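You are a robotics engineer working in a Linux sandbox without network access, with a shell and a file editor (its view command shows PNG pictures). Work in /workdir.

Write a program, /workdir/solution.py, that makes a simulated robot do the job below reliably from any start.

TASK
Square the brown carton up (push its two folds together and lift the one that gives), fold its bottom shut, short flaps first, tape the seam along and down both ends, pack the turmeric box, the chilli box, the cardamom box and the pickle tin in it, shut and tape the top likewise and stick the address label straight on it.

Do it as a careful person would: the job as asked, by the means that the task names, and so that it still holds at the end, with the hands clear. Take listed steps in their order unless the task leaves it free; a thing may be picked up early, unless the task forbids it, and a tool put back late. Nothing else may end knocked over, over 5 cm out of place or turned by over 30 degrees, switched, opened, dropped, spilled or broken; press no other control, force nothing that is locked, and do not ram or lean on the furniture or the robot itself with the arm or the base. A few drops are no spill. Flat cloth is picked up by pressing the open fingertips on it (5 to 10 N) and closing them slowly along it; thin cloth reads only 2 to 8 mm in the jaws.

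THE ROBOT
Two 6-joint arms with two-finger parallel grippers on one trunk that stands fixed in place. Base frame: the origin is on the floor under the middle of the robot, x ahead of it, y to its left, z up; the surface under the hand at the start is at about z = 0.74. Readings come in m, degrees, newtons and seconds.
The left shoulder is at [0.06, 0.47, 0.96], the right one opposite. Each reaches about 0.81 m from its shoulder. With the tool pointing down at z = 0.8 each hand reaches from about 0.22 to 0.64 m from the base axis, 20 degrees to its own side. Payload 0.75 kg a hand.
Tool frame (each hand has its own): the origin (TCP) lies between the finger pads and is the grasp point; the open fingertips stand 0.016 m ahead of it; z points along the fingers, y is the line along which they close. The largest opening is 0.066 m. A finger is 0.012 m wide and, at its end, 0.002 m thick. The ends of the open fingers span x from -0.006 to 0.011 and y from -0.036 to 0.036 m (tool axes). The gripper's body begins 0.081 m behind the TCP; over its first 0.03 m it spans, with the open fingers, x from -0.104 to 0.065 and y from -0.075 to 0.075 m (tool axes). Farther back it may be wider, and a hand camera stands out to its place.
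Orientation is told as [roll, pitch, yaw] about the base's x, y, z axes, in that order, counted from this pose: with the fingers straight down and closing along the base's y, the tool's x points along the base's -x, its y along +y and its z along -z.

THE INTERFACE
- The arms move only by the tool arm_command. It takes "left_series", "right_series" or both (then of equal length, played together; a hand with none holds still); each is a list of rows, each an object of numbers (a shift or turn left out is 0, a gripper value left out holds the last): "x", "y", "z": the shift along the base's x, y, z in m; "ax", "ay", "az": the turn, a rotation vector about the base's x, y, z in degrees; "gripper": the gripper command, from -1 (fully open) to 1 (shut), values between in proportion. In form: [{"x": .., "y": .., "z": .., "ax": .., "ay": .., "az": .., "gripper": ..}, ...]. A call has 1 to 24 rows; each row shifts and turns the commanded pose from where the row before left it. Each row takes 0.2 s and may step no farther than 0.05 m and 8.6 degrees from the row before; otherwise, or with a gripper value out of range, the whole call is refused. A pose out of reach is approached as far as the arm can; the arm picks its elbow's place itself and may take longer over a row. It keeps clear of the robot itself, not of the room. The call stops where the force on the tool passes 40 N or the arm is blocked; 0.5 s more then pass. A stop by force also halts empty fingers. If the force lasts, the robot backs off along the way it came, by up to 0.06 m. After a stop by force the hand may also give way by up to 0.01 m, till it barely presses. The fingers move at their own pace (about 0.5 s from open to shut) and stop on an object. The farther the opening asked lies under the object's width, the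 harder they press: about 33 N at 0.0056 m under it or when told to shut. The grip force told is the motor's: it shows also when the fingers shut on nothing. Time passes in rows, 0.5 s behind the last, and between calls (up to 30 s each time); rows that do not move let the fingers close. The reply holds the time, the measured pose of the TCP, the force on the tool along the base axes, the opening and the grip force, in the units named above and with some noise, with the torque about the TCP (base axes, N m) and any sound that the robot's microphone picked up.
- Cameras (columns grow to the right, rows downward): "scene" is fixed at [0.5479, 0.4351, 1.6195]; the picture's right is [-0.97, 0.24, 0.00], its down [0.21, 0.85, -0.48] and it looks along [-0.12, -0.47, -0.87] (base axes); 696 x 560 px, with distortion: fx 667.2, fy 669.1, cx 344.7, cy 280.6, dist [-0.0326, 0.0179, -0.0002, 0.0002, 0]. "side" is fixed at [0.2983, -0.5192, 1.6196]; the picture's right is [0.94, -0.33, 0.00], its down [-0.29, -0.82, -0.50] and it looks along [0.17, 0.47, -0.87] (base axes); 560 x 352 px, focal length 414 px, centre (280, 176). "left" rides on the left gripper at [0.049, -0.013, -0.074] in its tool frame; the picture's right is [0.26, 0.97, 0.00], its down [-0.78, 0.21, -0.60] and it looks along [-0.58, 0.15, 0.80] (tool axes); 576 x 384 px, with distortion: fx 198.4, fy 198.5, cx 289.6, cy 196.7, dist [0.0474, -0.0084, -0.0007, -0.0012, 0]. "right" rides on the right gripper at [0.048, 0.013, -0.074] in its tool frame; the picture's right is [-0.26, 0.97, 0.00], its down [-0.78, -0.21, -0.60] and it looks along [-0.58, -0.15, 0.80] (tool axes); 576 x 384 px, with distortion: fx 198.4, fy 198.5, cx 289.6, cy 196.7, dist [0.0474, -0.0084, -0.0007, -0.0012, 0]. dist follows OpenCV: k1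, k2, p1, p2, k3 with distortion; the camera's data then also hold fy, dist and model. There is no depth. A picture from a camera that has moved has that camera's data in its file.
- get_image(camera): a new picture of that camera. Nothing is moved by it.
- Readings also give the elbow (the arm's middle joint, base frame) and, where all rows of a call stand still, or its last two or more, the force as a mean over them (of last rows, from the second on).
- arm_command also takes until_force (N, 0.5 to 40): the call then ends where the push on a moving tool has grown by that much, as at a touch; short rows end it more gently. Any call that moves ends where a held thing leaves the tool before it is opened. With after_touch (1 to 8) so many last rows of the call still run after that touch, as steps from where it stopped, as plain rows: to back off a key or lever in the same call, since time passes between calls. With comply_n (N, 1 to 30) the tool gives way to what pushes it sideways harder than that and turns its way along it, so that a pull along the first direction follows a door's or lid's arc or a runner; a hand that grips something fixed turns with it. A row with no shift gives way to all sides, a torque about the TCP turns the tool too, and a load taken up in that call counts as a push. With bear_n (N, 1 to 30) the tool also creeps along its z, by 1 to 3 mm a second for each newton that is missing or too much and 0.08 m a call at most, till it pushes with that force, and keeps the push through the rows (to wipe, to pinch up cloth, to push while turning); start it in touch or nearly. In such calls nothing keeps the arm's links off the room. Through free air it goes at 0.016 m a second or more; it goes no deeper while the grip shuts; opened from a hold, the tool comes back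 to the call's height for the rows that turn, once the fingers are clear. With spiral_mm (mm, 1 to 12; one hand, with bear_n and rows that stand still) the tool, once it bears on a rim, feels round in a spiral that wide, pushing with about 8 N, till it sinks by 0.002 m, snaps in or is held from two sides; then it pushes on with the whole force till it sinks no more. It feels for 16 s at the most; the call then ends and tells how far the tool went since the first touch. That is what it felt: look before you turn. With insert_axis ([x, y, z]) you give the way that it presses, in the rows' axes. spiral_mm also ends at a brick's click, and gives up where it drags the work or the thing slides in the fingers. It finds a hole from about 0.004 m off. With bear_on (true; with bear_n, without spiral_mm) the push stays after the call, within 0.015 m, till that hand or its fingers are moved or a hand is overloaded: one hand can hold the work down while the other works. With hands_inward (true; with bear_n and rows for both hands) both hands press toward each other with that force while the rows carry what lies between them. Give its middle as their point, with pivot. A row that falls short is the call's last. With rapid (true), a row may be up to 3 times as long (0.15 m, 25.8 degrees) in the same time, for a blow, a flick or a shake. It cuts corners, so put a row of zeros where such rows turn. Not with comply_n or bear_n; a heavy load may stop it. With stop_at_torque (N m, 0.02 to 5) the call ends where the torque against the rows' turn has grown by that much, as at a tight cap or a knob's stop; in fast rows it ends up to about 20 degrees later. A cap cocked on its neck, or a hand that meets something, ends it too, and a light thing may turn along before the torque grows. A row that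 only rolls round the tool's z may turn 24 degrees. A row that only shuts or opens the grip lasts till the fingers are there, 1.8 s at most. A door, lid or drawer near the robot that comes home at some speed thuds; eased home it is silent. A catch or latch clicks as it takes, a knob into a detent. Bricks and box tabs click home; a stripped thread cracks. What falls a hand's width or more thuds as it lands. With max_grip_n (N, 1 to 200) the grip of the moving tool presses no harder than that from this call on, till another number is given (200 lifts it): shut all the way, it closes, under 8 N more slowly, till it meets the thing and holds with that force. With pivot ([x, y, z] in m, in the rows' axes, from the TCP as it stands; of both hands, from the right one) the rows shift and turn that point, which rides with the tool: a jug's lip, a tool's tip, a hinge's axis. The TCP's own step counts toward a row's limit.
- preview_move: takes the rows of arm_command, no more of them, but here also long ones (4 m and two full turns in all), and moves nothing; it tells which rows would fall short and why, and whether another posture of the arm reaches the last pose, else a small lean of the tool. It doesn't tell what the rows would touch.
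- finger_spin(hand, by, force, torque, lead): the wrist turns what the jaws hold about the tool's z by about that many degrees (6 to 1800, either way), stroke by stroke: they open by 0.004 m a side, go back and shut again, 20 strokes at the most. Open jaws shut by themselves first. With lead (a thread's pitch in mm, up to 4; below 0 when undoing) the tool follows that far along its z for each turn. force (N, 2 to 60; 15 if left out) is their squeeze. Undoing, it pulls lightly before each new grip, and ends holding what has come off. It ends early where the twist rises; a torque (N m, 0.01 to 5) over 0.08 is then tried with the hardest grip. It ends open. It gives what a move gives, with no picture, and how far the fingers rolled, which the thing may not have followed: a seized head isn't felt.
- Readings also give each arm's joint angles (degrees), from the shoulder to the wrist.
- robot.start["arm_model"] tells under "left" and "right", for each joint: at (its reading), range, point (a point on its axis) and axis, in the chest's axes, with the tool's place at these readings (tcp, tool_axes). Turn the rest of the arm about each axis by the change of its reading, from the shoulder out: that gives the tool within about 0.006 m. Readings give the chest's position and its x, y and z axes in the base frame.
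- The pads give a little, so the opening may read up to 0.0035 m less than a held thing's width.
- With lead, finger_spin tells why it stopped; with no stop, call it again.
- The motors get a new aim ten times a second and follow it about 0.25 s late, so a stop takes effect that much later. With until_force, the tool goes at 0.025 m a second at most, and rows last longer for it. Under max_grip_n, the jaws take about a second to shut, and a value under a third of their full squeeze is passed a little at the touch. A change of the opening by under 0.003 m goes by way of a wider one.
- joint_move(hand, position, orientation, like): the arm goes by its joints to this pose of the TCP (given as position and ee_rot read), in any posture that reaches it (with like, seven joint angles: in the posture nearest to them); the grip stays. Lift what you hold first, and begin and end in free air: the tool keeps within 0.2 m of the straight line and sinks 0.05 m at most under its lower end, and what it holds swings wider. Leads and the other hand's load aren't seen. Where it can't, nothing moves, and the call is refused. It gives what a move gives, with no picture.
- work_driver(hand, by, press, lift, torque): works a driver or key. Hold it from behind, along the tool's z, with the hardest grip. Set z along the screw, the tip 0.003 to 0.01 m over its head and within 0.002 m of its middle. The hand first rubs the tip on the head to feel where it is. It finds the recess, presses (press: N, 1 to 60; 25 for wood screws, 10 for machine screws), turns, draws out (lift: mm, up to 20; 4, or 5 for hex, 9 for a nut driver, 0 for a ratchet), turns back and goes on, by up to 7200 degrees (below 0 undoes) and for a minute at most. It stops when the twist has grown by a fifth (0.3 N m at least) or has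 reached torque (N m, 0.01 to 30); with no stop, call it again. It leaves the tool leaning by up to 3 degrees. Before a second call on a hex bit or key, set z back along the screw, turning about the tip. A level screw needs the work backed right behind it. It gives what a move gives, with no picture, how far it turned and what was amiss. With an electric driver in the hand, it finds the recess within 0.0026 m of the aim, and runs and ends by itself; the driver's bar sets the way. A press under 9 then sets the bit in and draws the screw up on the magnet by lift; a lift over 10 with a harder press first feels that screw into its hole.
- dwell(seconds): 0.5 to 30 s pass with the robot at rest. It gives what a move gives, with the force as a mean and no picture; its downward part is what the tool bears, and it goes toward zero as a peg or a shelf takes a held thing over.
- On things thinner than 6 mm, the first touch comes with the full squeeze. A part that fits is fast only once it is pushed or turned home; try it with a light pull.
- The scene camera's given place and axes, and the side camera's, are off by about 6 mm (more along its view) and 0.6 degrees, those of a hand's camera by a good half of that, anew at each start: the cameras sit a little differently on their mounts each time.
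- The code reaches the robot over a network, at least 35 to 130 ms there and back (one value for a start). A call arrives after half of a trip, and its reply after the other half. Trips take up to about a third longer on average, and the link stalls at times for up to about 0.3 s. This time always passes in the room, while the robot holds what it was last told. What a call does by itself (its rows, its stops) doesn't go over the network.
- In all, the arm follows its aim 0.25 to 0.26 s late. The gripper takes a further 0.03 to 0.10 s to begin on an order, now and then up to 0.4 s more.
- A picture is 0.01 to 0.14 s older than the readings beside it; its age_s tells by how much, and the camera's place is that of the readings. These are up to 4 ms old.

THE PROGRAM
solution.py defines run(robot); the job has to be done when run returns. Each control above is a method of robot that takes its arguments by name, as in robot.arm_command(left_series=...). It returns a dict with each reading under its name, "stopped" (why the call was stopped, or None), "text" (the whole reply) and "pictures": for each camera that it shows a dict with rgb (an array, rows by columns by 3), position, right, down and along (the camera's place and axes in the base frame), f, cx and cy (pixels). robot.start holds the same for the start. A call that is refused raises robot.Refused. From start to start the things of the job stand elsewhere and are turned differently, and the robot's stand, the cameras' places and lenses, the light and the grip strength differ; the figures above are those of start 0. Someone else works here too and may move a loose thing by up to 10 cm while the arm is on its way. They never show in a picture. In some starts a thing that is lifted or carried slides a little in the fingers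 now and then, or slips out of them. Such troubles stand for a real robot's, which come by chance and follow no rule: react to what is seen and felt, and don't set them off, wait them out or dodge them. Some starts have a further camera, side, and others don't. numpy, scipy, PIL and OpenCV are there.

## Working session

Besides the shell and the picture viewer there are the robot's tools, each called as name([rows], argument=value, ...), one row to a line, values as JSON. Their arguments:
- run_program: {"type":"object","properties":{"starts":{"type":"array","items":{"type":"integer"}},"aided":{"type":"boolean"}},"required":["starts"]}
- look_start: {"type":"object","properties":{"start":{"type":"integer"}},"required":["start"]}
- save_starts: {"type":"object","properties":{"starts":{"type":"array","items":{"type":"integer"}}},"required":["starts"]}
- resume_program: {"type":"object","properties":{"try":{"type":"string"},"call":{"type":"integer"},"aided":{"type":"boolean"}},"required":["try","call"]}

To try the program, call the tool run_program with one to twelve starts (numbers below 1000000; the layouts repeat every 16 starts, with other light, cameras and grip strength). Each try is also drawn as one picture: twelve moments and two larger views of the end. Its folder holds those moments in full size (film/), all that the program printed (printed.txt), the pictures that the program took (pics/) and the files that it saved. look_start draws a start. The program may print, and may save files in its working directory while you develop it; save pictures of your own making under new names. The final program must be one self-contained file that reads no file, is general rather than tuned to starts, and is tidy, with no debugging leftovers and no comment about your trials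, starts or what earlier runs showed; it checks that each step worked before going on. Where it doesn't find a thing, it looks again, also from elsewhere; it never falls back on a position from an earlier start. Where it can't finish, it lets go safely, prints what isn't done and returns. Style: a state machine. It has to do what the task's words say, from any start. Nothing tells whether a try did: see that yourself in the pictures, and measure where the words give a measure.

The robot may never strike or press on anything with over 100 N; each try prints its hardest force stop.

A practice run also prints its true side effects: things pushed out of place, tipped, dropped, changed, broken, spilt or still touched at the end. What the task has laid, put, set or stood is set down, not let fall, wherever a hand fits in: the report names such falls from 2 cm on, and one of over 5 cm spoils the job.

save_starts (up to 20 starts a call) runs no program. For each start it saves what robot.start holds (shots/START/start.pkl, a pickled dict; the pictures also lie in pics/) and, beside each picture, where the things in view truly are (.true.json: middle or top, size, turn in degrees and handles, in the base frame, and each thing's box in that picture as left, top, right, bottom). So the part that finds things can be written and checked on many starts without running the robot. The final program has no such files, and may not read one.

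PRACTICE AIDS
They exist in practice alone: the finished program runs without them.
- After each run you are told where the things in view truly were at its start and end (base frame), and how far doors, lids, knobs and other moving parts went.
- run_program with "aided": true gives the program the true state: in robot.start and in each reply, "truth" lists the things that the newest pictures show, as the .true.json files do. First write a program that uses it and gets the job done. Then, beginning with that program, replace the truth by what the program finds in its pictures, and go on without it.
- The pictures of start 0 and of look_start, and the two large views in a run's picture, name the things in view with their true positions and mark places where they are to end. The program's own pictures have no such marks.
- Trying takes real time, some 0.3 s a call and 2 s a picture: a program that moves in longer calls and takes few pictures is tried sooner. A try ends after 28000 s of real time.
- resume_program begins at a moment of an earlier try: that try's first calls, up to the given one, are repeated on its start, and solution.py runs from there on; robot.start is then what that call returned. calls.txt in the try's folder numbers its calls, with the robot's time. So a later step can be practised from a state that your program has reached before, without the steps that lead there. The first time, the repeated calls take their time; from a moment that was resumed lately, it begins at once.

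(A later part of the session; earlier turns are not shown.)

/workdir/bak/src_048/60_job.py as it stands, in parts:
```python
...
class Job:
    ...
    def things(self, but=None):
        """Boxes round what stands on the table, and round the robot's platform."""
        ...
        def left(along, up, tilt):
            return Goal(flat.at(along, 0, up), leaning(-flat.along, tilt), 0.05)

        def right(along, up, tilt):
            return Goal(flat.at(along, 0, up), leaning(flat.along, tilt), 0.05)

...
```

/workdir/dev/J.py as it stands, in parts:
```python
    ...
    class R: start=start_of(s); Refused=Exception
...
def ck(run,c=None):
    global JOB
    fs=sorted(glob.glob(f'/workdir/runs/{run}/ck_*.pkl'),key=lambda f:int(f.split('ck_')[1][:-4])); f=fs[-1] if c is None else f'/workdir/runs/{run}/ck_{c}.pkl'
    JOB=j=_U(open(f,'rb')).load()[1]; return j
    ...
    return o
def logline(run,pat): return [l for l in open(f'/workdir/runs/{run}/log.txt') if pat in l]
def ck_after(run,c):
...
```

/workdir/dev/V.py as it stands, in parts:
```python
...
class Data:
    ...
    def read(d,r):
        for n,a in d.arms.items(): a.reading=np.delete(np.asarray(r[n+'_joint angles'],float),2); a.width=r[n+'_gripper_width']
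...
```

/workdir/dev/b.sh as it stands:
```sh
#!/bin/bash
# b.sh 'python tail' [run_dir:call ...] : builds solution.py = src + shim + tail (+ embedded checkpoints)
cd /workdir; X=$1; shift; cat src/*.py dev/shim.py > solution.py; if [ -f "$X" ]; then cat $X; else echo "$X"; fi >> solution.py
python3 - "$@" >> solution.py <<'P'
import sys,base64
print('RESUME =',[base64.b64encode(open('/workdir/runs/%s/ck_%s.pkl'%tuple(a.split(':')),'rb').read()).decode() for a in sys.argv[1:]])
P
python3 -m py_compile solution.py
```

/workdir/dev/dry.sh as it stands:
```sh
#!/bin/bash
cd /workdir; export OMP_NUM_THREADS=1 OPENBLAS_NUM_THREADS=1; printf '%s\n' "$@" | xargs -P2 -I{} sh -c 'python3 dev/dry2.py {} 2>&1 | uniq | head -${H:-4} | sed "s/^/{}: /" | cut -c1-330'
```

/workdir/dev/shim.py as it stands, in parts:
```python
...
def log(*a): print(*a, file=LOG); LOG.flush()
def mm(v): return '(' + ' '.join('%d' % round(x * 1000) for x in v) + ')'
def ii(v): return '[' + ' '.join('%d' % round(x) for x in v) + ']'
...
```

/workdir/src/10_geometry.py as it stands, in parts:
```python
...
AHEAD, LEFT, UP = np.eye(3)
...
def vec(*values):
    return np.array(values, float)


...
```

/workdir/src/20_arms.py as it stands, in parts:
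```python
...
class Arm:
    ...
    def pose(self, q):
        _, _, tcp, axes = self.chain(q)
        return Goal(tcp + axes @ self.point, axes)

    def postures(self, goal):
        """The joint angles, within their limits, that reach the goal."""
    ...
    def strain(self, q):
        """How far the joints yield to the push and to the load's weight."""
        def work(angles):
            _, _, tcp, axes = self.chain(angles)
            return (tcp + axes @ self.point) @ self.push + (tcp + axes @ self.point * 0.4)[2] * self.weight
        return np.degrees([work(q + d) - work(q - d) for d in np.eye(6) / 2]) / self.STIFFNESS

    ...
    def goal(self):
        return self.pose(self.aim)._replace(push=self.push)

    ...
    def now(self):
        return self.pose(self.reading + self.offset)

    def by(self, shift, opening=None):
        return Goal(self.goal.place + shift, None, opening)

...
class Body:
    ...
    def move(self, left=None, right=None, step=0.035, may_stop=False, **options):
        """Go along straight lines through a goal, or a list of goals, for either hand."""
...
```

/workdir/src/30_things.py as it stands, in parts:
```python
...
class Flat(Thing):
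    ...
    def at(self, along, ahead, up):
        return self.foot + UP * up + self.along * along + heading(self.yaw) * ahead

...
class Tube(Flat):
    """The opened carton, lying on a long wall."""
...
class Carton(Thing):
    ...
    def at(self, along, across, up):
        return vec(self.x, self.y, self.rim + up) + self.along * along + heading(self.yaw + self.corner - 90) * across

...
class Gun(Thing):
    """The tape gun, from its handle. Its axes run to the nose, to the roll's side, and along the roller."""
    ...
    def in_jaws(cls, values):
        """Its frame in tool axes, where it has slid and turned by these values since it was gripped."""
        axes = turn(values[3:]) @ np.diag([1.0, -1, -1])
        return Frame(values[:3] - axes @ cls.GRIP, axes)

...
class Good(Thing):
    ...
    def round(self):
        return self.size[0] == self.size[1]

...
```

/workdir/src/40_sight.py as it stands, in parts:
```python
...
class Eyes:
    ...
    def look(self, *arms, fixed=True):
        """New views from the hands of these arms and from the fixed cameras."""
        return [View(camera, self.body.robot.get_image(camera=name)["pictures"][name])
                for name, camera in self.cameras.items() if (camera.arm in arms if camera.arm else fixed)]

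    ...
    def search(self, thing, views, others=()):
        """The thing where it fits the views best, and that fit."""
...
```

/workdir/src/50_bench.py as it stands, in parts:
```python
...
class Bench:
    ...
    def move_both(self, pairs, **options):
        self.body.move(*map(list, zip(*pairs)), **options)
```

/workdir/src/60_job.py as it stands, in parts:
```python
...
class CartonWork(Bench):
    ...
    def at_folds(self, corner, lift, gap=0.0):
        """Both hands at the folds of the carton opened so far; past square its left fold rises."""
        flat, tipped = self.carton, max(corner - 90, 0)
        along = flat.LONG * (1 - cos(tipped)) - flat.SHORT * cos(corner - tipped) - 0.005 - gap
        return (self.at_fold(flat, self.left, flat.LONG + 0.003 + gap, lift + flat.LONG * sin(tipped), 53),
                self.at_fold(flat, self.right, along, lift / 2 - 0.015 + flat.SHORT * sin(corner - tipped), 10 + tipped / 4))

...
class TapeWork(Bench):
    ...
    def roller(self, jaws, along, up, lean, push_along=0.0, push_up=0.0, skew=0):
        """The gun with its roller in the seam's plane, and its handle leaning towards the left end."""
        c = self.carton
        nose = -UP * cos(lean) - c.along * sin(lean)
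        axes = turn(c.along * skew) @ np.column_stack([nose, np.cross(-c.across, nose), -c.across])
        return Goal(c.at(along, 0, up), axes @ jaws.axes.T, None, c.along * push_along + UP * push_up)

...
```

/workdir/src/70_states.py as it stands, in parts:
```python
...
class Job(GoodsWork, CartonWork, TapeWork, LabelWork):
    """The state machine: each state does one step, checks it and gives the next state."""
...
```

View /workdir/v/a.png

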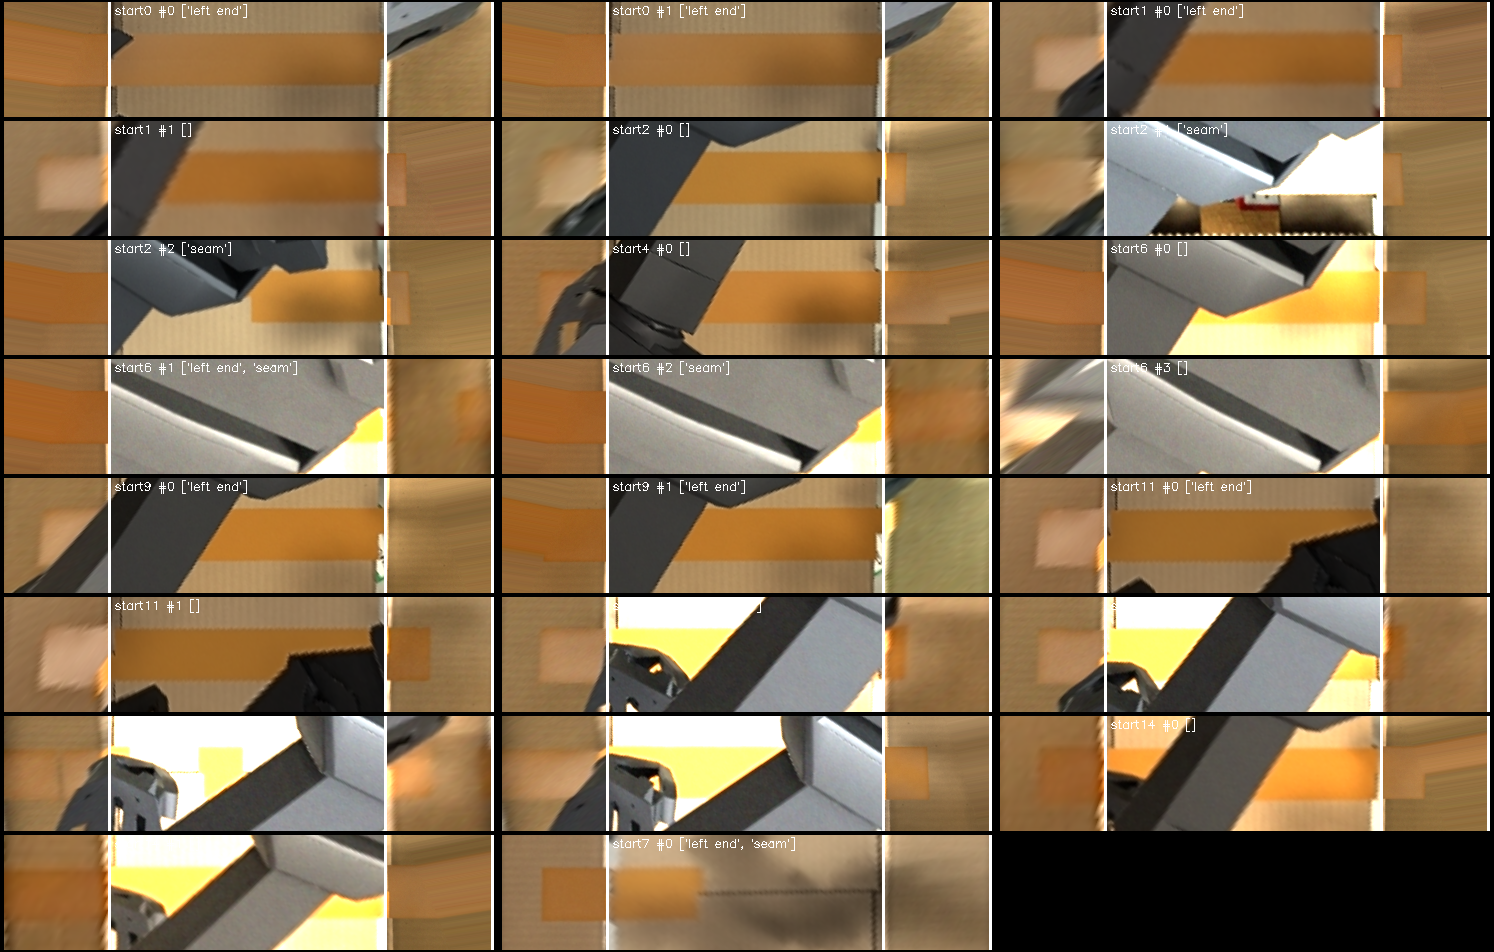

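```bash
cd /workdir; cat > dev/tl.py <<'P'
"""compact taping log: tl.py run[:k,k] ..."""
import sys,re
for a in sys.argv[1:]:
    run,_,ks=a.partition(':'); segs=[s for s in open(f'/workdir/runs/{run}/log.txt').read().split('\n== ') if s.startswith('tape ')]
    for k in ([int(x) for x in ks.split(',')] if ks else range(len(segs))):
        o=[];h=''
        for l in segs[k].split('\n'):
            if 'see_gun' in l: o.append(re.sub(r"[',]|cpu.*",'',l.split(' ',4)[4]))
            elif 'heard' in l: h+=''.join(w.strip()[0].upper() if 'snap' in w else w.strip()[0] for w in l.split(' ',4)[4].split(','))
            elif 'way' in l[:8] or 'XX' in l[:6] or '!!' in l[:6]: o.append(l.strip()[:70])
            elif l.startswith('   m') and re.search(r'draw_tape|roll_|tape_',l) and '| r' in l:
                m=re.search(r'e\((.*?)\) F.* w(\S+) q5=\S+ T(\S+)',l); e=[int(x) for x in m[1].split()]
                o.append('(%d %d) %s %s %s|'%(-e[0]*.47+e[1]*.88,e[2],m[2],m[3].replace('0.','.'),h)); h=''
        print(run[9:],k,*o)
P
python3 dev/tl.py 057_start0:0,1 057_start1 057_start2 057_start4 057_start6 057_start9:0,1 057_start11 057_start12 057_start14 057_start7 057_start15
```

```text
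0 0 ((187 33 -17) [0 3 0])  (-1 1) 21.5 -.42 rr| (-8 3) 21.5 .10 | (-9 0) 21.5 .30 | (-10 1) 21.5 .37 rr| (-10 1) 21.5 .17 rrr| way 0 (-41 29) 23.5 -1.23 rr| (-12 -2) 22.3 .24 r|
0 1 ((192 35 -9) [-1 -1 0])  (-1 1) 19.8 -.39 rrr| (-6 3) 19.8 .10 | (-8 2) 19.8 .35 | (-8 2) 19.8 .30 rr| (-9 2) 19.8 .16 rrr| way 0 (-53 33) 21.9 -1.30 rr| (-10 -1) 19.6 .29 rrr|
1 0 ((193 31 -10) [0 0 0])  (0 -3) 21.8 -.40 rr| (-8 0) 21.8 .09 | (-10 1) 21.7 .39 r| (-12 1) 21.9 .30 rr| (-11 1) 21.9 .19 rrr| way 0 (-24 10) 23.4 .54 rr| (-12 -1) 22.3 .23 S|
1 1 ((194 32 -8) [0 0 0])  (3 1) 21.8 -.45 rrr| (-6 5) 21.8 .07 | (-9 0) 21.6 .36 | (-10 1) 21.6 .22 rr| (-8 1) 21.6 .18 rrr| way 0 (-53 29) 24.2 -.89 rrr| (-12 1) 22.0 .22 r|
2 0 ((190 31 -17) [0 2 0])  (1 2) 21.7 -.39 rr| (-6 4) 21.7 .12 | (-7 2) 21.7 .20 | (-8 1) 21.7 .37 rr| (-8 1) 21.7 .20 rrr| way 0 (-14 32) 23.2 -1.16 rr| (-10 0) 21.8 .27 |
2 1 ((193 28 -33) [0 7 -1])  (-2 1) 19.7 -.25 rr| (-9 4) 19.6 .16 | (-12 -3) 19.6 .28 | (-11 -3) 19.6 .40 | (-11 -3) 19.7 .24 S| way 1 (-25 14) 20.1 .60 r| !! arm_command 544 797.6 None | : [0.0931, -0.206, 1.1087] right hand  (0 0) 20.1 .26 | XX Trouble('a move was stopped') ['tape:1911', 'draw_tape:1726', 'move
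2 2 ((190 29 -35) [0 8 -1])  (-1 0) 19.5 -.23 rr| (-6 3) 19.5 .17 | (-11 -2) 19.5 .30 | (-9 -2) 19.5 .33 | (-10 -2) 19.6 .29 Srr| way 1 (-35 15) 19.8 .59 rrr| !! arm_command 634 950.1 None | : [0.097, -0.2171, 1.1241] right hand  (0 0) 19.8 .20 | XX Trouble('a move was stopped') ['tape:1911', 'draw_tape:1726', 'move
2 3 ((192 29 -30) [0 6 -1])  (0 0) 20.0 -.24 rr| (-6 5) 19.5 .15 | (-9 -1) 19.5 .37 r| (-11 -2) 19.5 .24 rr| (-11 -2) 19.5 .31 rr| way 1 (-56 37) 21.5 -1.36 rr| (0 0) 22.0 -1.30 71a--000[1-[01r| XX Trouble('a move was stopped') ['tape:1911', 'draw_tape:1726', 'move
4 0 ((191 35 1) [0 -3 0])  (0 2) 21.6 -.40 rr| (-5 3) 21.6 .09 | (-9 3) 21.6 .29 | (-7 3) 21.6 .31 rr| (-8 2) 21.6 .16 rrrr| way 0 (-23 9) 25.3 .68 rrr| (-10 -1) 22.6 .20 S|
6 0 ((189 31 -16) [0 3 0])  (1 0) 21.8 -.37 rr| (-4 2) 21.8 .09 | (-8 1) 21.9 .32 | (-6 1) 21.8 .36 rr| (-7 2) 21.8 .21 rrr| way 0 (-23 9) 22.0 .39 rrr| (-8 -2) 22.1 .22 S|
6 1 ((193 31 3) [-1 -1 0])  (-2 2) 21.7 -.27 rr| (-10 5) 20.9 .12 | (-18 0) 21.1 .11 r| (-13 -2) 21.1 .36 rr| (-13 -2) 21.1 .26 S| way 3 (-52 29) 21.7 -.96 rr| (-17 1) 20.6 .27 S|
6 2 ((190 30 -21) [0 4 -1])  (-1 2) 23.1 -.37 rrr| (-7 3) 21.5 .14 | (-10 1) 21.8 .35 | (-11 -1) 21.8 .43 Sr| (-11 0) 21.8 .24 S| way 2 (-26 11) 26.3 .98 rrrSr| (-13 -1) 24.1 .23 S|
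6 3 ((190 31 -27) [0 5 -1])  (-1 0) 21.1 -.20 rrr| (-6 5) 19.5 .15 | (-9 0) 19.5 .32 r| (-10 0) 19.5 .39 rr| (-12 0) 19.5 .20 rrr| way 2 (-34 11) 21.7 .72 rr| (-14 -1) 20.5 .26 S|
9 0 ((197 32 -5) [0 -1 0])  (0 -1) 21.9 -.40 rr| (-9 2) 21.9 .11 | (-11 -3) 21.9 .25 r| (-11 -3) 21.9 .30 r| (-11 -3) 21.9 .14 rrr| way 0 (-19 30) 23.0 -1.08 r| (-14 0) 20.7 .22 |
9 1 ((198 33 -14) [-1 2 0])  (0 0) 21.8 -.42 rr| (-8 3) 21.8 .05 | (-10 -4) 21.8 .30 r| (-10 -3) 21.8 .25 rr| (-9 -4) 21.8 .15 rr| way 0 (-52 31) 23.2 -1.12 rr| (-12 0) 22.5 .23 rrr|
11 0 ((193 30 3) [-1 -3 0])  (1 0) 22.1 -.41 rr| (-9 4) 22.1 .13 | (-12 -1) 22.1 .32 | (-11 -1) 22.1 .26 rr| (-11 -1) 22.1 .21 rrr| way 0 (-40 31) 24.0 -1.08 rr| (-12 1) 22.4 .21 S|
11 1 ((191 28 -24) [-1 4 -1])  (0 3) 21.5 -.38 rr| (-5 6) 21.5 .11 | (-10 0) 21.5 .42 | (-8 -1) 21.4 .27 rr| (-7 0) 21.4 .23 rrr| way 0 (-33 13) 23.0 .59 rrr| (-12 3) 22.2 .19 S|
12 0 ((191 30 -25) [0 5 0])  (-1 0) 21.6 -.39 rr| (-9 5) 21.6 .11 | (-10 -1) 21.6 .29 | (-11 -2) 21.6 .40 rr| (-10 -2) 21.6 .21 rrr| way 0 (-22 10) 22.3 .60 rr| (-12 -1) 21.7 .21 S|
12 1 ((192 29 -32) [0 7 -1])  (0 2) 19.8 -.39 rr| (-8 5) 19.8 .10 | (-11 -3) 19.8 .29 r| (-10 -4) 19.8 .22 r| (-10 -4) 19.8 .16 rr| way 0 (-50 31) 22.6 -1.13 rr| (-11 2) 19.3 .23 rrr|
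12 2 ((197 25 -9) [-1 0 -2])  (0 1) 20.3 -.38 rr| (-8 4) 19.4 .13 | (-9 -6) 19.4 .25 r| (-10 -7) 19.4 .39 Sr| (-10 -7) 19.4 .32 rSrr| way 3 (-36 14) 21.2 .69 rrr| (-13 -1) 19.6 .26 S|
12 3 ((191 28 -31) [0 7 -1])  (1 -2) 20.2 -.32 rr| (-6 2) 19.2 .13 | (-10 -3) 19.1 .26 r| (-11 -4) 19.1 .26 rr| (-11 -4) 19.1 .32 rrr| way 3 (-32 14) 19.9 .73 rrr| (-15 1) 19.8 .26 S|
14 0 ((191 33 -12) [-1 1 0])  (-1 2) 22.1 -.33 rr| (-8 4) 22.1 .15 | (-12 1) 22.1 .32 r| (-11 0) 22.1 .43 rr| (-12 1) 22.1 .19 rrr| way 0 (-21 10) 25.5 .71 rr| (-13 0) 22.9 .22 S|
14 1 ((188 34 -12) [-1 2 1])  (-2 2) 23.4 -.37 rr| (-5 6) 21.8 .10 | (-8 2) 21.8 .30 r| (-9 0) 21.8 .40 rr| (-8 0) 21.8 .24 rrr| way 2 (-21 11) 25.9 .79 rrrSr| (-12 1) 22.8 .22 S|
7 0 ((190 38 -19) [0 4 1])  (0 1) 21.7 -.42 rrr| (-6 4) 21.7 .09 | (-25 -6) 22.1 -.61 | (-40 -18) 28.7 -1.33 r| (-36 -20) 26.0 -.82 r| way 0 (-23 44) 22.5 -.86 rr| (-13 -2) 21.9 .25 rr|
7 1 ((188 38 -12) [0 3 1])  (0 3) 21.5 -.20 rr| (-6 -4) 21.5 .14 | (-11 4) 21.9 .32 | (-7 4) 21.6 .34 rr| (-9 4) 21.6 .18 rrr| XX Trouble('the right arm does not reach') ['tape:1911', 'draw_tape:17
7 2 ((190 39 -15) [1 3 2])  (-2 1) 21.6 -.20 rr| (-5 -5) 21.6 .19 | (-11 4) 21.6 .20 | (-8 4) 22.0 .35 rr| (-7 3) 22.0 .20 rrr| XX Trouble('the right arm does not reach') ['tape:1911', 'draw_tape:17
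7 3 ((190 40 -15) [0 2 2])  (-2 2) 21.8 -.26 rr| (-6 -7) 21.8 .14 | (-21 -22) 22.2 -.56 r| XX Trouble('the roller slid off the edge') ['tape:1911', 'draw_tape:17
15 0 ((192 36 -17) [0 3 1])  (-2 3) 21.7 -.40 rr| (-8 4) 21.7 .11 | (-22 -17) 21.5 -.65 r| XX Trouble('the roller slid off the edge') ['tape:1911', 'draw_tape:17
15 1 ((194 38 -10) [0 0 2])  (0 0) 21.7 -.42 rr| (-7 0) 21.7 .10 | (-23 -18) 21.7 -.40 | XX Trouble('the roller slid off the edge') ['tape:1911', 'draw_tape:17
15 2 ((193 35 -31) [0 6 1])  (0 2) 20.1 -.42 rr| (-6 6) 20.1 .13 | (-25 -16) 20.1 -.69 r| XX Trouble('the roller slid off the edge') ['tape:1911', 'draw_tape:17
```

```bash
cd /workdir; cat > /tmp/a.py <<'P'
exec(open('/workdir/dev/J.py').read())
run='057_start6'; c0=int(logline(run,'== tape')[0].split()[3]); j=ck(run,c0); c=j.carton; R=j.right; jaws=Gun.in_jaws(vec(0,0,0,0,3,0)); R.point=jaws.at(Gun.ROLLER); R.weight=4
for a in ((-.136,-.02,-84,0,0),(-.136,-.02,-84,6.5,1),(0,.018,-3,0,0),(0,.018,-3,1,-8),(.136,-.02,80,0,0),(.136,-.02,80,-6.5,-1.5),(.136,-.02,52,-6,-3)):
    g=j.roller(jaws,*a); q=[q for q in R.postures(g) if q[4]<0][0]; R.push=g.push; d=R.pose(q+R.strain(q)).place-g.place; print(a,ii(q),R.strain(q).round(1),mm([d@c.along,d@c.across,d[2]]))
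P
python3 /tmp/a.py; awk '/== tape/{n++} n==1' runs/057_start6/log.txt | grep -v heard | sed -n 8,26p | cut -c1-150; grep "see.*carton" runs/057_start6/log.txt | sed -n '/flaps \[.* 9[0-9] 9[0-9]\]/p' | head -4 | cut -c1-110; grep -h '!!' runs/057_start2/log.txt | cut -c1-500
```

```text
(-0.136, -0.02, -84, 0, 0) [-15 37 120 -43 -73 99] [ 0.  -0.4 -0.2  0.2 -0.7  1.4] (-1 1 10)
(-0.136, -0.02, -84, 6.5, 1) [-15 37 120 -43 -73 99] [ 3.3 -0.4  0.  -0.6 -1.2  2. ] (28 -1 12)
(0, 0.018, -3, 0, 0) [37 -13 133 16 -34 -10] [ 0.  -0.4 -0.5 -0.  -0.7  0.3] (1 5 10)
(0, 0.018, -3, 1, -8) [37 -13 133 16 -34 -10] [ 0.5  0.4  0.4 -0.1  0.7 -0.4] (3 -6 -9)
(0.136, -0.02, 80, 0, 0) [85 38 93 64 -64 -123] [ 0.  -0.5 -0.3 -0.4 -0.5 -1.4] (-1 1 11)
(0.136, -0.02, 80, -6.5, -1.5) [85 38 93 64 -64 -123] [-3.3 -0.3  0.1  0.2 -1.1 -2.1] (-31 9 10)
(0.136, -0.02, 52, -6, -3) [82 23 102 63 -60 -99] [-3.  -0.1  0.2  0.2 -0.9 -3.2] (-34 9 8)
   a 259 draw_tape:1708 r (487 -331 880) e(0 1 0) [-19 42 115 -45 -72 99] 5.1s
  see 263 carton moved 2.2 Carton (412 -190) yaw 28.8 corner 90.0 flaps [87 90 87 87] sup 0.70 n 357 doubt (3 4) cpu 1.0  | true (333 -235 878) y-62.0
   a 265 draw_tape:1708 r (488 -330 879) e(0 0 -1) [-19 42 114 -46 -72 100] 2.9s
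   m 266 draw_tape:1711 | r (473 -301 952) e(-1 1 0) F[8 -1 -12] w21.8 q5=-66 T-0.37
   m 267 draw_tape:1717 | r (471 -299 956) e(2 -4 2) F[8 -1 -4] w21.8 q5=-32 T0.09
   m 268 draw_tape:1718 | r (464 -284 941) e(4 -7 1) F[4 0 9] w21.9 q5=-32 T0.32
   m 269 draw_tape:1721 | r (418 -211 941) e(-1 -8 1) F[0 -1 6] w21.8 q5=-28 T0.36
   m 270 hold_beside_seam:1700 | l (421 -67 958) e(-2 2 1) F[-9 7 1] w10.3 q5=57 T-0.03
   m 272 hold_beside_seam:1702 | l (429 -94 933) e(-2 0 0) F[5 -3 18] w10.3 q5=55 T0.02
   m 273 draw_tape:1723 | r (372 -117 942) e(3 -7 2) F[-2 -5 5] w21.8 q5=-37 T0.21
  way 0
   m 275 draw_tape:1725 | r (361 -90 890) e(15 -19 9) F[-2 3 -1] w22.0 q5=-62 T0.39
   m 277 draw_tape:1726 | r (322 -27 980) e(4 -8 -2) F[1 1 -10] w22.1 q5=-48 T0.22
   m 278 draw_tape:1729 | l (451 -7 981) e(-1 0 2) F[12 -8 -1] w10.3 q5=63 T-0.07
   m 286 put_gun_back:1655 | r (436 -492 772) e(-5 -2 0) F[2 -1 1] w21.9 q5=46 T-0.10
   m 287 put_gun_back:1658 | r (435 -491 763) e(-7 -1 1) F[-3 -1 9] w21.9 q5=45 T-0.02
   m 288 put_gun_back:1659 | r (434 -491 762) e(-7 -1 1) F[0 1 0] w49.4 q5=45 T0.06
   m 289 put_gun_back:1660 | r (437 -491 832) e(-4 -1 1) F[0 0 -5] w49.4 q5=56 T0.11
== check_tape call 289 t 439.6 cpu 25
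  see 564 carton moved 2.0 Carton (409 -189) yaw 26.4 corner 91.5 flaps [88 91 90 92] sup 0.71 n 395 doubt (3 
  see 591 carton moved 0.2 Carton (409 -189) yaw 26.4 corner 91.5 flaps [88 91 90 92] sup 0.78 n 360 doubt (3 
  see 626 carton moved 1.1 Carton (409 -189) yaw 26.6 corner 91.4 flaps [91 90 90 92] sup 0.85 n 480 doubt (3 
  see 634 carton moved 1.5 Carton (410 -188) yaw 26.4 corner 91.4 flaps [90 90 90 92] sup 0.89 n 354 doubt (3 
  !! arm_command 544 797.6 None | : [0.0931, -0.206, 1.1087] right hand out of reach, approached as far as the arm can: row 3 (row 3: the arm would meet the robot's body; short by 0.004 m and 0.0 degrees) right joints allow a turn about the tool's z of: [0.0, -30.0] chest position: [0.0001, -0.0001, 0.96] chest axes: [[1.0, 0.0, 0.0002], [0.0, 1.0, -0.0001], [-0.0002, 0.0001, 1.0]]
  !! arm_command 546 799.4 None | : [0.0931, -0.206, 1.1087] right hand out of reach, approached as far as the arm can: row 1 (row 1: the arm would meet the robot's body; short by 0.032 m and 2.0 degrees) right joints allow a turn about the tool's z of: [0.0, -30.0] chest position: [0.0001, -0.0001, 0.96] chest axes: [[1.0, 0.0, 0.0002], [0.0, 1.0, -0.0001], [-0.0002, 0.0001, 1.0]]
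  !! arm_command 634 950.1 None | : [0.097, -0.2171, 1.1241] right hand out of reach, approached as far as the arm can: row 3 (row 3: the arm would meet the robot's body; short by 0.006 m and 1.0 degrees) right joints allow a turn about the tool's z of: [0.0, -30.0] chest position: [0.0001, -0.0001, 0.96] chest axes: [[1.0, 0.0, 0.0002], [0.0, 1.0, -0.0001], [-0.0002, 0.0001, 1.0]]
  !! arm_command 636 952.0 None | : [0.097, -0.2171, 1.1241] right hand out of reach, approached as far as the arm can: row 1 (row 1: the arm would meet the robot's body; short by 0.033 m and 2.0 degrees) right joints allow a turn about the tool's z of: [0.0, -30.0] chest position: [0.0001, -0.0002, 0.96] chest axes: [[1.0, 0.0, 0.0002], [0.0, 1.0, -0.0001], [-0.0002, 0.0001, 1.0]]
  !! arm_command 724 1101.3 None | 0.2357, 1.1513] right hand out of reach, approached as far as the arm can: row 3 (row 3: the arm would meet the robot's body; short by 0.008 m and 1.0 degrees) right joints allow a turn about the tool's z of: [240.0, -30.0] chest position: [-0.0, -0.0001, 0.96] chest axes: [[1.0, 0.0, 0.0003], [0.0, 1.0, -0.0001], [-0.0003, 0.0001, 1.0]] heard: rip
  !! arm_command 726 1103.1 None |  [0.1015, -0.2357, 1.1513] right hand out of reach, approached as far as the arm can: row 1 (row 1: the arm would meet the robot's body; short by 0.033 m and 2.0 degrees) right joints allow a turn about the tool's z of: [240.0, -30.0] chest position: [-0.0, -0.0001, 0.96] chest axes: [[1.0, 0.0, 0.0003], [0.0, 1.0, -0.0001], [-0.0003, 0.0001, 1.0]]
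  !! arm_command 727 1104.1 None |  [0.1015, -0.2357, 1.1513] right hand out of reach, approached as far as the arm can: row 1 (row 1: the arm would meet the robot's body; short by 0.033 m and 1.0 degrees) right joints allow a turn about the tool's z of: [240.0, -30.0] chest position: [-0.0, -0.0001, 0.96] chest axes: [[1.0, 0.0, 0.0003], [0.0, 1.0, -0.0001], [-0.0003, 0.0001, 1.0]]
```

```bash
cd /workdir; for s in 1 4 6 11 12 14; do python3 - $s <<'P'
import sys,re
S=open(f'/workdir/runs/057_start{sys.argv[1]}/log.txt').read().split('\n== ')
for a,b in zip(S,S[1:]):
    if a.startswith('tape') and b.startswith('check'):
        f=lambda s:re.findall(r'Carton (\(.*?\) yaw \S+ corner \S+)',s)
        print(sys.argv[1],f(a)[-1],'->',f(b)[0], re.findall(r'hold_beside.*?(e\(.*?\])',a)[-1], re.findall(r'way \d\n(?:  heard.*\n)*.*?(e\(.*)',a))
P
done; grep -h -B3 -A1 "square_up: \|XX.*square_up" runs/057_start{7,9,15}/log.txt | cut -c1-190; grep -h -A1 bend_square runs/057_start*/log.txt | grep -o "moved.*corner \S*" | awk '{printf "%s/%s ", $2,$NF}'
```

```text
1 (420 -192) yaw 29.7 corner 90.8 -> (429 -191) yaw 33.2 corner 91.0 e(-2 2 2) F[-2 3 18] ['e(12 -21 10) F[-3 3 0] w23.4 q5=-62 T0.54']
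1 (430 -190) yaw 33.1 corner 91.0 -> (430 -190) yaw 33.2 corner 90.8 e(1 1 2) F[4 -3 18] ['e(35 -42 29) F[1 -3 4] w24.2 q5=-61 T-0.89']
4 (424 -185) yaw 28.0 corner 91.3 -> (430 -189) yaw 29.0 corner 89.8 e(2 1 1) F[1 0 19] ['e(12 -20 9) F[-4 3 0] w25.3 q5=-64 T0.68']
6 (412 -190) yaw 28.8 corner 90.0 -> (424 -196) yaw 31.5 corner 90.1 e(-2 0 0) F[5 -3 18] ['e(15 -19 9) F[-2 3 -1] w22.0 q5=-62 T0.39']
6 (409 -189) yaw 26.4 corner 91.5 -> (409 -189) yaw 26.6 corner 91.4 e(0 2 -1) F[2 -1 18] ['e(37 -40 29) F[0 -7 6] w21.7 q5=-55 T-0.96']
6 (409 -188) yaw 26.5 corner 91.8 -> (409 -187) yaw 26.7 corner 91.6 e(-1 2 0) F[-1 1 20] ['e(17 -21 11) F[-6 -2 1] w26.3 q5=-56 T0.98']
6 (409 -186) yaw 26.5 corner 91.8 -> (423 -201) yaw 31.8 corner 91.9 e(0 0 0) F[-4 5 19] ['e(22 -27 11) F[-5 -3 1] w21.7 q5=-55 T0.72']
11 (412 -189) yaw 28.5 corner 88.5 -> (415 -193) yaw 30.6 corner 89.2 e(0 0 2) F[8 -8 20] ['e(31 -30 31) F[0 2 4] w24.0 q5=-68 T-1.08']
11 (414 -192) yaw 30.3 corner 88.4 -> (431 -205) yaw 36.8 corner 89.3 e(-3 0 2) F[7 -6 19] ['e(20 -27 13) F[-5 -1 0] w23.0 q5=-64 T0.59']
12 (411 -191) yaw 25.7 corner 89.2 -> (422 -199) yaw 29.5 corner 90.0 e(-1 1 2) F[4 -2 20] ['e(14 -18 10) F[-3 5 0] w22.3 q5=-63 T0.60']
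12 (420 -199) yaw 28.7 corner 89.3 -> (422 -193) yaw 29.1 corner 89.8 e(-2 1 1) F[-5 4 17] ['e(35 -39 31) F[-1 1 5] w22.6 q5=-63 T-1.13']
12 (408 -190) yaw 26.4 corner 92.4 -> (419 -201) yaw 30.0 corner 92.9 e(-2 -1 1) F[2 0 19] ['e(23 -29 14) F[-3 2 0] w21.2 q5=-56 T0.69']
12 (418 -201) yaw 29.8 corner 92.6 -> (439 -219) yaw 34.8 corner 92.8 e(-1 1 0) F[8 -5 17] ['e(22 -25 14) F[-6 -2 1] w19.9 q5=-50 T0.73']
14 (414 -191) yaw 26.6 corner 90.1 -> (414 -187) yaw 27.0 corner 89.9 e(-1 1 1) F[8 -7 20] ['e(13 -17 10) F[-3 7 0] w25.5 q5=-63 T0.71']
14 (408 -191) yaw 25.8 corner 92.0 -> (408 -189) yaw 26.0 corner 92.5 e(0 3 1) F[3 -1 18] ['e(13 -17 11) F[-5 -4 1] w25.9 q5=-58 T0.79']
   m 121 bend_square:1467 | l (457 21 925) e(25 21 -13) F[1 8 -9] w49.7 q5=56 T0.27 | r (414 -179 904) e(9 -16 1) F[-9 -14 11] w50.3 q5=53 T-0.07
  !! arm_command 123 208.5 stopped in row 4 (right hand): the force on the tool passed its limit at 45 N (the readings are from after the stop); the commanded pose is now the me | 
   m 123 bend_square:1468 | l (435 14 746) e(0 0 0) F[-1 2 0] w50.0 q5=48 T0.02 | r (384 -314 912) e(0 0 0) F[-6 -2 0] w53.8 q5=56 T-0.04
  XX Trouble('a move was stopped') ['square_up:1875', 'bend_square:1468', 'move_both:1226', 'move:419']
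== recover call 123 t 208.5 cpu 13
--
   m 117 bend_square:1467 | l (398 -48 912) e(16 16 -28) F[1 9 -10] w50.2 q5=42 T0.22 | r (385 -249 903) e(11 -20 -1) F[-7 -14 9] w50.0 q5=54 T-0.25
  !! arm_command 118 187.2 stopped in row 24 (right hand): the force on the tool passed its limit at 48 N (the readings are from after the stop); the commanded pose is now the m | 
   m 118 bend_square:1468 | l (390 -66 768) e(0 0 0) F[-5 5 3] w50.2 q5=34 T0.04 | r (371 -356 915) e(0 0 0) F[-5 -2 2] w52.8 q5=59 T-0.03
  XX Trouble('a move was stopped') ['square_up:1875', 'bend_square:1468', 'move_both:1226', 'move:419']
== recover call 118 t 187.2 cpu 15
--
   m 92 bend_square:1467 | l (405 36 907) e(10 28 -32) F[-1 3 -7] w50.0 q5=33 T0.13 | r (420 -164 902) e(6 -8 -2) F[-7 -8 1] w50.1 q5=57 T-0.11
  !! arm_command 93 153.3 stopped in row 20 (left hand): the force on the tool passed its limit at 40 N (the readings are from after the stop); the commanded pose is now the me | 
   m 93 bend_square:1468 | l (410 18 758) e(0 0 0) F[0 0 1] w50.2 q5=31 T-0.05 | r (422 -235 912) e(0 0 0) F[-6 -5 0] w50.1 q5=62 T-0.04
  XX Trouble('a move was stopped') ['square_up:1875', 'bend_square:1468', 'move_both:1226', 'move:419']
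== recover call 93 t 153.3 cpu 15
7.0/71.3 14.4/59.8 14.0/66.4 48.1/74.2 11.2/54.6 13.7/52.7 11.6/51.8 55.1/74.6 9.2/70.6 19.4/57.9 10.6/61.5 13.3/54.0 
```

```bash
cd /workdir; for s in 0 1 2 3 4 6 11 12 14 15; do echo $s $(grep -h -A1 bend_square runs/057_start$s/log.txt | grep -o "e([^)]*)\|moved \S*\|corner \S*" | head -6); done; cat > dev/x22.py <<'P'
STOP = lambda j,n,k: n in ('recover','judge_opening')
def bend_square(self, start):
    flat = self.carton; b=self.body
    def snap(tag):
        b.robot.truth={}; self.eyes.look(self.right); T=b.robot.truth; L=b.robot.last
        loc=lambda p: mm([(vec(*p)-flat.foot)@flat.along, p[2]-flat.table])
        log('  X',tag,'L',loc(self.left.now.place),loc(self.left.goal.place),'R',loc(self.right.now.place),loc(self.right.goal.place),ii(L['right_ft_force'][1:]),*['%s%s%s'%((n.split()+['F'])[2][0],loc(t['centre']),'=%d'%t['now'] if 'now' in t else 't%s'%t.get('tilt')) for n,t in sorted(T.items()) if n.endswith(('wall','brown carton'))])
    snap('opened')
    for corner in np.linspace(start, 139, 9):
        self.move_both([self.at_folds(corner, 0.018)], step=0.01); snap('%d'%corner)
    for corner,gap in ((120,0),(105,0),(90,0),(75,0),(60,.02)):
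        self.move_both([self.at_folds(corner, 0.005,gap)], step=0.012); snap('back%d'%corner)
    self.things["carton"] = Tube(flat.x, flat.y, flat.yaw, flat.table, 68)
    self.body.move(self.left.by(UP * 0.05), self.right.by(UP * 0.05)); snap('end')
Job.bend_square = bend_square
P
dev/b.sh dev/x22.py; dev/dry.sh 15
```

```text
0 e(10 1 -1) e(12 -12 -8) e(1 -3 3) e(6 0 1) e(0 -4 2) e(6 0 0)
1 e(21 15 -12) e(15 -21 3) e(0 -1 4) e(5 -1 6) e(2 -2 5) e(5 -2 2)
2 e(15 6 -1) e(7 -16 -9) e(0 0 0) e(-1 1 0) e(3 0 2) e(1 1 0)
3 e(5 3 0) e(11 -8 -7) e(-8 -6 3) e(7 3 2) e(-4 -3 3) e(7 3 0)
4 e(18 17 -11) e(16 -19 2) e(-4 -3 2) e(5 -2 12) e(-2 -3 3) e(4 -1 1)
6 e(6 1 -5) e(8 -13 -7) e(-3 -6 1) e(0 1 -2) e(-1 -5 0) e(1 1 -4)
11 e(12 4 0) e(11 -11 -6) e(4 -2 4) e(5 3 5) e(5 -1 4) e(7 1 5)
12 e(10 5 -2) e(4 -17 -8) e(-1 0 3) e(-1 -3 -2) e(1 0 4) e(-1 -3 0)
14 e(6 4 -14) e(14 -25 3) e(-2 -3 1) e(1 -3 0) e(-1 -4 2) e(2 -5 1)
15 e(8 8 -12) e(20 -20 4) e(-1 -6 13) e(3 1 0) e(-2 1 2) e(7 2 0)
15: halted
15: 15 dry ok, t 111.6 pics 78 cpu 1 {'find_things': 1, 'make_room': 1, 'square_up': 1, 'judge_opening': 1}
```

run_program(starts=[15,14,2], aided=true)

```text
start 15: the program ran to its end; ended at 122 s after 119 calls; force stops 0; side effects: none; picture: runs/058_start15/film.png
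truly, at the start (base frame, m): brown carton middle [0.403, -0.124, 0.742], turned -78.0 degrees; turmeric box middle [0.382, 0.075, 0.757], turned 25.0 degrees; brown carton inside top [0.359, -0.133, 0.828], turned -78.0 degrees; chilli box middle [0.39, 0.241, 0.757], turned -168.0 degrees; cardamom box middle [0.561, 0.114, 0.755], turned 73.0 degrees; pickle tin middle [0.496, 0.277, 0.761], turned -88.0 degrees; address label middle [0.593, 0.254, 0.815], turned -94.0 degrees; brown carton left bottom flap middle [0.308, -0.108, 0.749], turned to 0.0 degrees (shut 90.0, open 0.0); brown carton left wall middle [0.396, -0.09, 0.749], turned to 2.0 degrees (shut 90.0, open 0.0); brown carton front bottom flap middle [0.311, -0.143, 0.742], turned to 0.0 degrees (shut 90.0, open 0.0); brown carton left top flap middle [0.484, -0.072, 0.749], turned to 0.0 degrees (shut 90.0, open 0.0); brown carton front top flap middle [0.495, -0.106, 0.742], turned to 0.0 degrees (shut 90.0, open 0.0); brown carton back bottom flap middle [0.345, -0.31, 0.752], turned to 0.0 degrees (shut 90.0, open 0.0); brown carton back wall middle [0.437, -0.291, 0.752], turned to 178.0 degrees (shut 90.0, open 0.0); brown carton back top flap middle [0.529, -0.272, 0.752], turned to 0.0 degrees (shut 90.0, open 0.0)
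truly, at the end (base frame, m): brown carton middle [0.406, -0.115, 0.742], turned -79.0 degrees; turmeric box middle [0.372, 0.087, 0.757], turned 25.0 degrees; brown carton inside top [0.362, -0.123, 0.828], turned -79.0 degrees; chilli box middle [0.39, 0.241, 0.757], turned -168.0 degrees; cardamom box middle [0.561, 0.114, 0.755], turned 73.0 degrees; pickle tin middle [0.496, 0.277, 0.761], turned -88.0 degrees; address label middle [0.593, 0.254, 0.815], turned -94.0 degrees; brown carton left wall middle [0.393, -0.047, 0.811], turned to 51.5 degrees (shut 90.0, open 0.0); brown carton left bottom flap middle [0.305, -0.064, 0.811], turned to 0.0 degrees (shut 90.0, open 0.0); brown carton left top flap middle [0.482, -0.031, 0.811], turned to 0.0 degrees (shut 90.0, open 0.0); brown carton right wall middle [0.438, -0.286, 0.809], turned to 51.5 degrees (shut 90.0, open 0.0); brown carton back wall middle [0.425, -0.219, 0.879], turned to 128.5 degrees (shut 90.0, open 0.0); brown carton right bottom flap middle [0.35, -0.303, 0.809], turned to -0.0 degrees (shut 90.0, open 0.0); brown carton back bottom flap middle [0.333, -0.236, 0.879], turned to 0.0 degrees (shut 90.0, open 0.0); brown carton right top flap middle [0.527, -0.269, 0.809], turned to -0.0 degrees (shut 90.0, open 0.0); brown carton front bottom flap middle [0.314, -0.132, 0.742], turned to 0.7 degrees (shut 90.0, open 0.0)
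truly, parts that move: brown carton left bottom flap turns from 90 (shut) to 0 (open) degrees: 0 at the start, 0 to 0 on the way, 0 at the end; brown carton left wall turns from 90 (shut) to 0 (open) degrees: 2 at the start, 2 to 135 on the way, 51.5 at the end; brown carton front bottom flap turns from 90 (shut) to 0 (open) degrees: 0 at the start, 0 to 0.7 on the way, 0.7 at the end; brown carton left top flap turns from 90 (shut) to 0 (open) degrees: 0 at the start, 0 to 0 on the way, 0 at the end; brown carton front top flap turns from 90 (shut) to 0 (open) degrees: 0 at the start, 0 to 0 on the way, 0 at the end; brown carton back bottom flap turns from 90 (shut) to 0 (open) degrees: 0 at the start, 0 to 0 on the way, 0 at the end; brown carton back wall turns from 90 (shut) to 0 (open) degrees: 178 at the start, 45 to 178 on the way, 128.5 at the end; brown carton back top flap turns from 90 (shut) to 0 (open) degrees: 0 at the start, 0 to 0 on the way, 0 at the end
halted

start 14: the program ran to its end; ended at 167 s after 148 calls; force stops 0; side effects: none; picture: runs/058_start14/film.png
truly, at the start (base frame, m): brown carton middle [0.449, -0.202, 0.742], turned -75.0 degrees; turmeric box middle [0.373, 0.025, 0.757], turned 98.0 degrees; brown carton inside top [0.406, -0.213, 0.828], turned -75.0 degrees; chilli box middle [0.344, 0.161, 0.757], turned -138.0 degrees; cardamom box middle [0.48, 0.088, 0.755], turned -82.0 degrees; pickle tin middle [0.521, 0.216, 0.761], turned -166.0 degrees; address label middle [0.621, 0.057, 0.815], turned -119.0 degrees; brown carton left bottom flap middle [0.353, -0.191, 0.749], turned to 0.0 degrees (shut 90.0, open 0.0); brown carton left wall middle [0.44, -0.168, 0.749], turned to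 2.0 degrees (shut 90.0, open 0.0); brown carton front bottom flap middle [0.359, -0.226, 0.742], turned to 0.0 degrees (shut 90.0, open 0.0); brown carton left top flap middle [0.527, -0.144, 0.749], turned to 0.0 degrees (shut 90.0, open 0.0); brown carton front top flap middle [0.54, -0.177, 0.742], turned to 0.0 degrees (shut 90.0, open 0.0); brown carton back bottom flap middle [0.403, -0.39, 0.752], turned to 0.0 degrees (shut 90.0, open 0.0); brown carton back wall middle [0.494, -0.366, 0.752], turned to 178.0 degrees (shut 90.0, open 0.0); brown carton right bottom flap middle [0.416, -0.423, 0.745], turned to -0.0 degrees (shut 90.0, open 0.0); brown carton right wall middle [0.503, -0.4, 0.745], turned to 2.0 degrees (shut 90.0, open 0.0)
truly, at the end (base frame, m): brown carton middle [0.447, -0.206, 0.742], turned -75.0 degrees; turmeric box middle [0.396, 0.266, 0.757], turned 148.0 degrees; brown carton inside top [0.403, -0.217, 0.828], turned -75.0 degrees; chilli box middle [0.344, 0.161, 0.757], turned -138.0 degrees; cardamom box middle [0.48, 0.088, 0.755], turned -82.0 degrees; pickle tin middle [0.521, 0.216, 0.761], turned -166.0 degrees; address label middle [0.621, 0.057, 0.815], turned -119.0 degrees; brown carton left wall middle [0.419, -0.102, 0.828], turned to 80.1 degrees (shut 90.0, open 0.0); brown carton left bottom flap middle [0.332, -0.125, 0.828], turned to 0.0 degrees (shut 90.0, open 0.0); brown carton right wall middle [0.481, -0.338, 0.827], turned to 80.1 degrees (shut 90.0, open 0.0); brown carton right bottom flap middle [0.394, -0.361, 0.827], turned to -0.0 degrees (shut 90.0, open 0.0); brown carton left top flap middle [0.506, -0.079, 0.828], turned to 0.0 degrees (shut 90.0, open 0.0); brown carton back wall middle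 [0.454, -0.234, 0.913], turned to 99.9 degrees (shut 90.0, open 0.0); brown carton right top flap middle [0.568, -0.315, 0.827], turned to 0.2 degrees (shut 90.0, open 0.0); brown carton back bottom flap middle [0.363, -0.258, 0.913], turned to 0.0 degrees (shut 90.0, open 0.0); brown carton back top flap middle [0.545, -0.21, 0.913], turned to 0.0 degrees (shut 90.0, open 0.0)
truly, parts that move: brown carton left bottom flap turns from 90 (shut) to 0 (open) degrees: 0 at the start, 0 to 0 on the way, 0 at the end; brown carton left wall turns from 90 (shut) to 0 (open) degrees: 2 at the start, 2 to 135 on the way, 80.1 at the end; brown carton front bottom flap turns from 90 (shut) to 0 (open) degrees: 0 at the start, 0 to 0.1 on the way, 0.1 at the end; brown carton left top flap turns from 90 (shut) to 0 (open) degrees: 0 at the start, 0 to 0 on the way, 0 at the end; brown carton front top flap turns from 90 (shut) to 0 (open) degrees: 0 at the start, 0 to 1.1 on the way, 1.1 at the end; brown carton back bottom flap turns from 90 (shut) to 0 (open) degrees: 0 at the start, 0 to 0 on the way, 0 at the end; brown carton back wall turns from 90 (shut) to 0 (open) degrees: 178 at the start, 45 to 178 on the way, 99.9 at the end; brown carton right bottom flap turns from 90 (shut) to 0 (open) degrees: -0 at the start, -0 to -0 on the way, -0 at the end
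halted

start 2: the program ran to its end; ended at 161 s after 149 calls; force stops 0; side effects: none; picture: runs/058_start2/film.png
truly, at the start (base frame, m): brown carton middle [0.496, -0.185, 0.742], turned -90.0 degrees; turmeric box middle [0.35, -0.007, 0.757], turned 166.0 degrees; brown carton inside top [0.451, -0.185, 0.828], turned -90.0 degrees; chilli box middle [0.399, 0.149, 0.757], turned -157.0 degrees; cardamom box middle [0.501, 0.02, 0.755], turned -80.0 degrees; pickle tin middle [0.51, 0.212, 0.761], turned 25.0 degrees; address label middle [0.616, 0.065, 0.815], turned -90.0 degrees; brown carton left bottom flap middle [0.406, -0.15, 0.749], turned to 0.0 degrees (shut 90.0, open 0.0); brown carton front bottom flap middle [0.402, -0.185, 0.742], turned to 0.0 degrees (shut 90.0, open 0.0); brown carton left wall middle [0.496, -0.15, 0.749], turned to 2.0 degrees (shut 90.0, open 0.0); brown carton back bottom flap middle [0.402, -0.355, 0.752], turned to 0.0 degrees (shut 90.0, open 0.0); brown carton right bottom flap middle [0.406, -0.39, 0.745], turned to -0.0 degrees (shut 90.0, open 0.0); brown carton back wall middle [0.496, -0.355, 0.752], turned to 178.0 degrees (shut 90.0, open 0.0); label feeder middle [0.642, 0.065, 0.777], turned -90.0 degrees; brown carton left top flap middle [0.586, -0.15, 0.749], turned to 0.0 degrees (shut 90.0, open 0.0); brown carton front top flap middle [0.59, -0.185, 0.742], turned to 0.0 degrees (shut 90.0, open 0.0)
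truly, at the end (base frame, m): brown carton middle [0.405, -0.213, 0.742], turned -91.0 degrees; turmeric box middle [0.348, 0.243, 0.757], turned 167.0 degrees; brown carton inside top [0.36, -0.212, 0.828], turned -91.0 degrees; chilli box middle [0.399, 0.149, 0.757], turned -157.0 degrees; cardamom box middle [0.501, 0.02, 0.755], turned -80.0 degrees; pickle tin middle [0.51, 0.212, 0.761], turned 25.0 degrees; address label middle [0.616, 0.065, 0.815], turned -90.0 degrees; brown carton left wall middle [0.407, -0.109, 0.827], turned to 77.5 degrees (shut 90.0, open 0.0); brown carton right wall middle [0.403, -0.353, 0.826], turned to 77.5 degrees (shut 90.0, open 0.0); brown carton left bottom flap middle [0.317, -0.108, 0.827], turned to 0.0 degrees (shut 90.0, open 0.0); brown carton right bottom flap middle [0.313, -0.352, 0.826], turned to -0.0 degrees (shut 90.0, open 0.0); brown carton left top flap middle [0.496, -0.111, 0.827], turned to 0.0 degrees (shut 90.0, open 0.0); brown carton back wall middle [0.405, -0.25, 0.911], turned to 102.5 degrees (shut 90.0, open 0.0); brown carton right top flap middle [0.493, -0.354, 0.826], turned to -0.0 degrees (shut 90.0, open 0.0); brown carton back bottom flap middle [0.311, -0.248, 0.911], turned to 0.0 degrees (shut 90.0, open 0.0); brown carton back top flap middle [0.498, -0.251, 0.911], turned to 0.0 degrees (shut 90.0, open 0.0)
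truly, parts that move: brown carton left bottom flap turns from 90 (shut) to 0 (open) degrees: 0 at the start, 0 to 0 on the way, 0 at the end; brown carton front bottom flap turns from 90 (shut) to 0 (open) degrees: 0 at the start, 0 to 0.1 on the way, 0.1 at the end; brown carton left wall turns from 90 (shut) to 0 (open) degrees: 2 at the start, 2 to 135 on the way, 77.5 at the end; brown carton back bottom flap turns from 90 (shut) to 0 (open) degrees: 0 at the start, 0 to 0 on the way, 0 at the end; brown carton right bottom flap turns from 90 (shut) to 0 (open) degrees: -0 at the start, -0 to -0 on the way, -0 at the end; brown carton back wall turns from 90 (shut) to 0 (open) degrees: 178 at the start, 45 to 178 on the way, 102.5 at the end; brown carton left top flap turns from 90 (shut) to 0 (open) degrees: 0 at the start, 0 to 0 on the way, 0 at the end; brown carton front top flap turns from 90 (shut) to 0 (open) degrees: 0 at the start, 0 to 0.9 on the way, 0.9 at the end
halted
```

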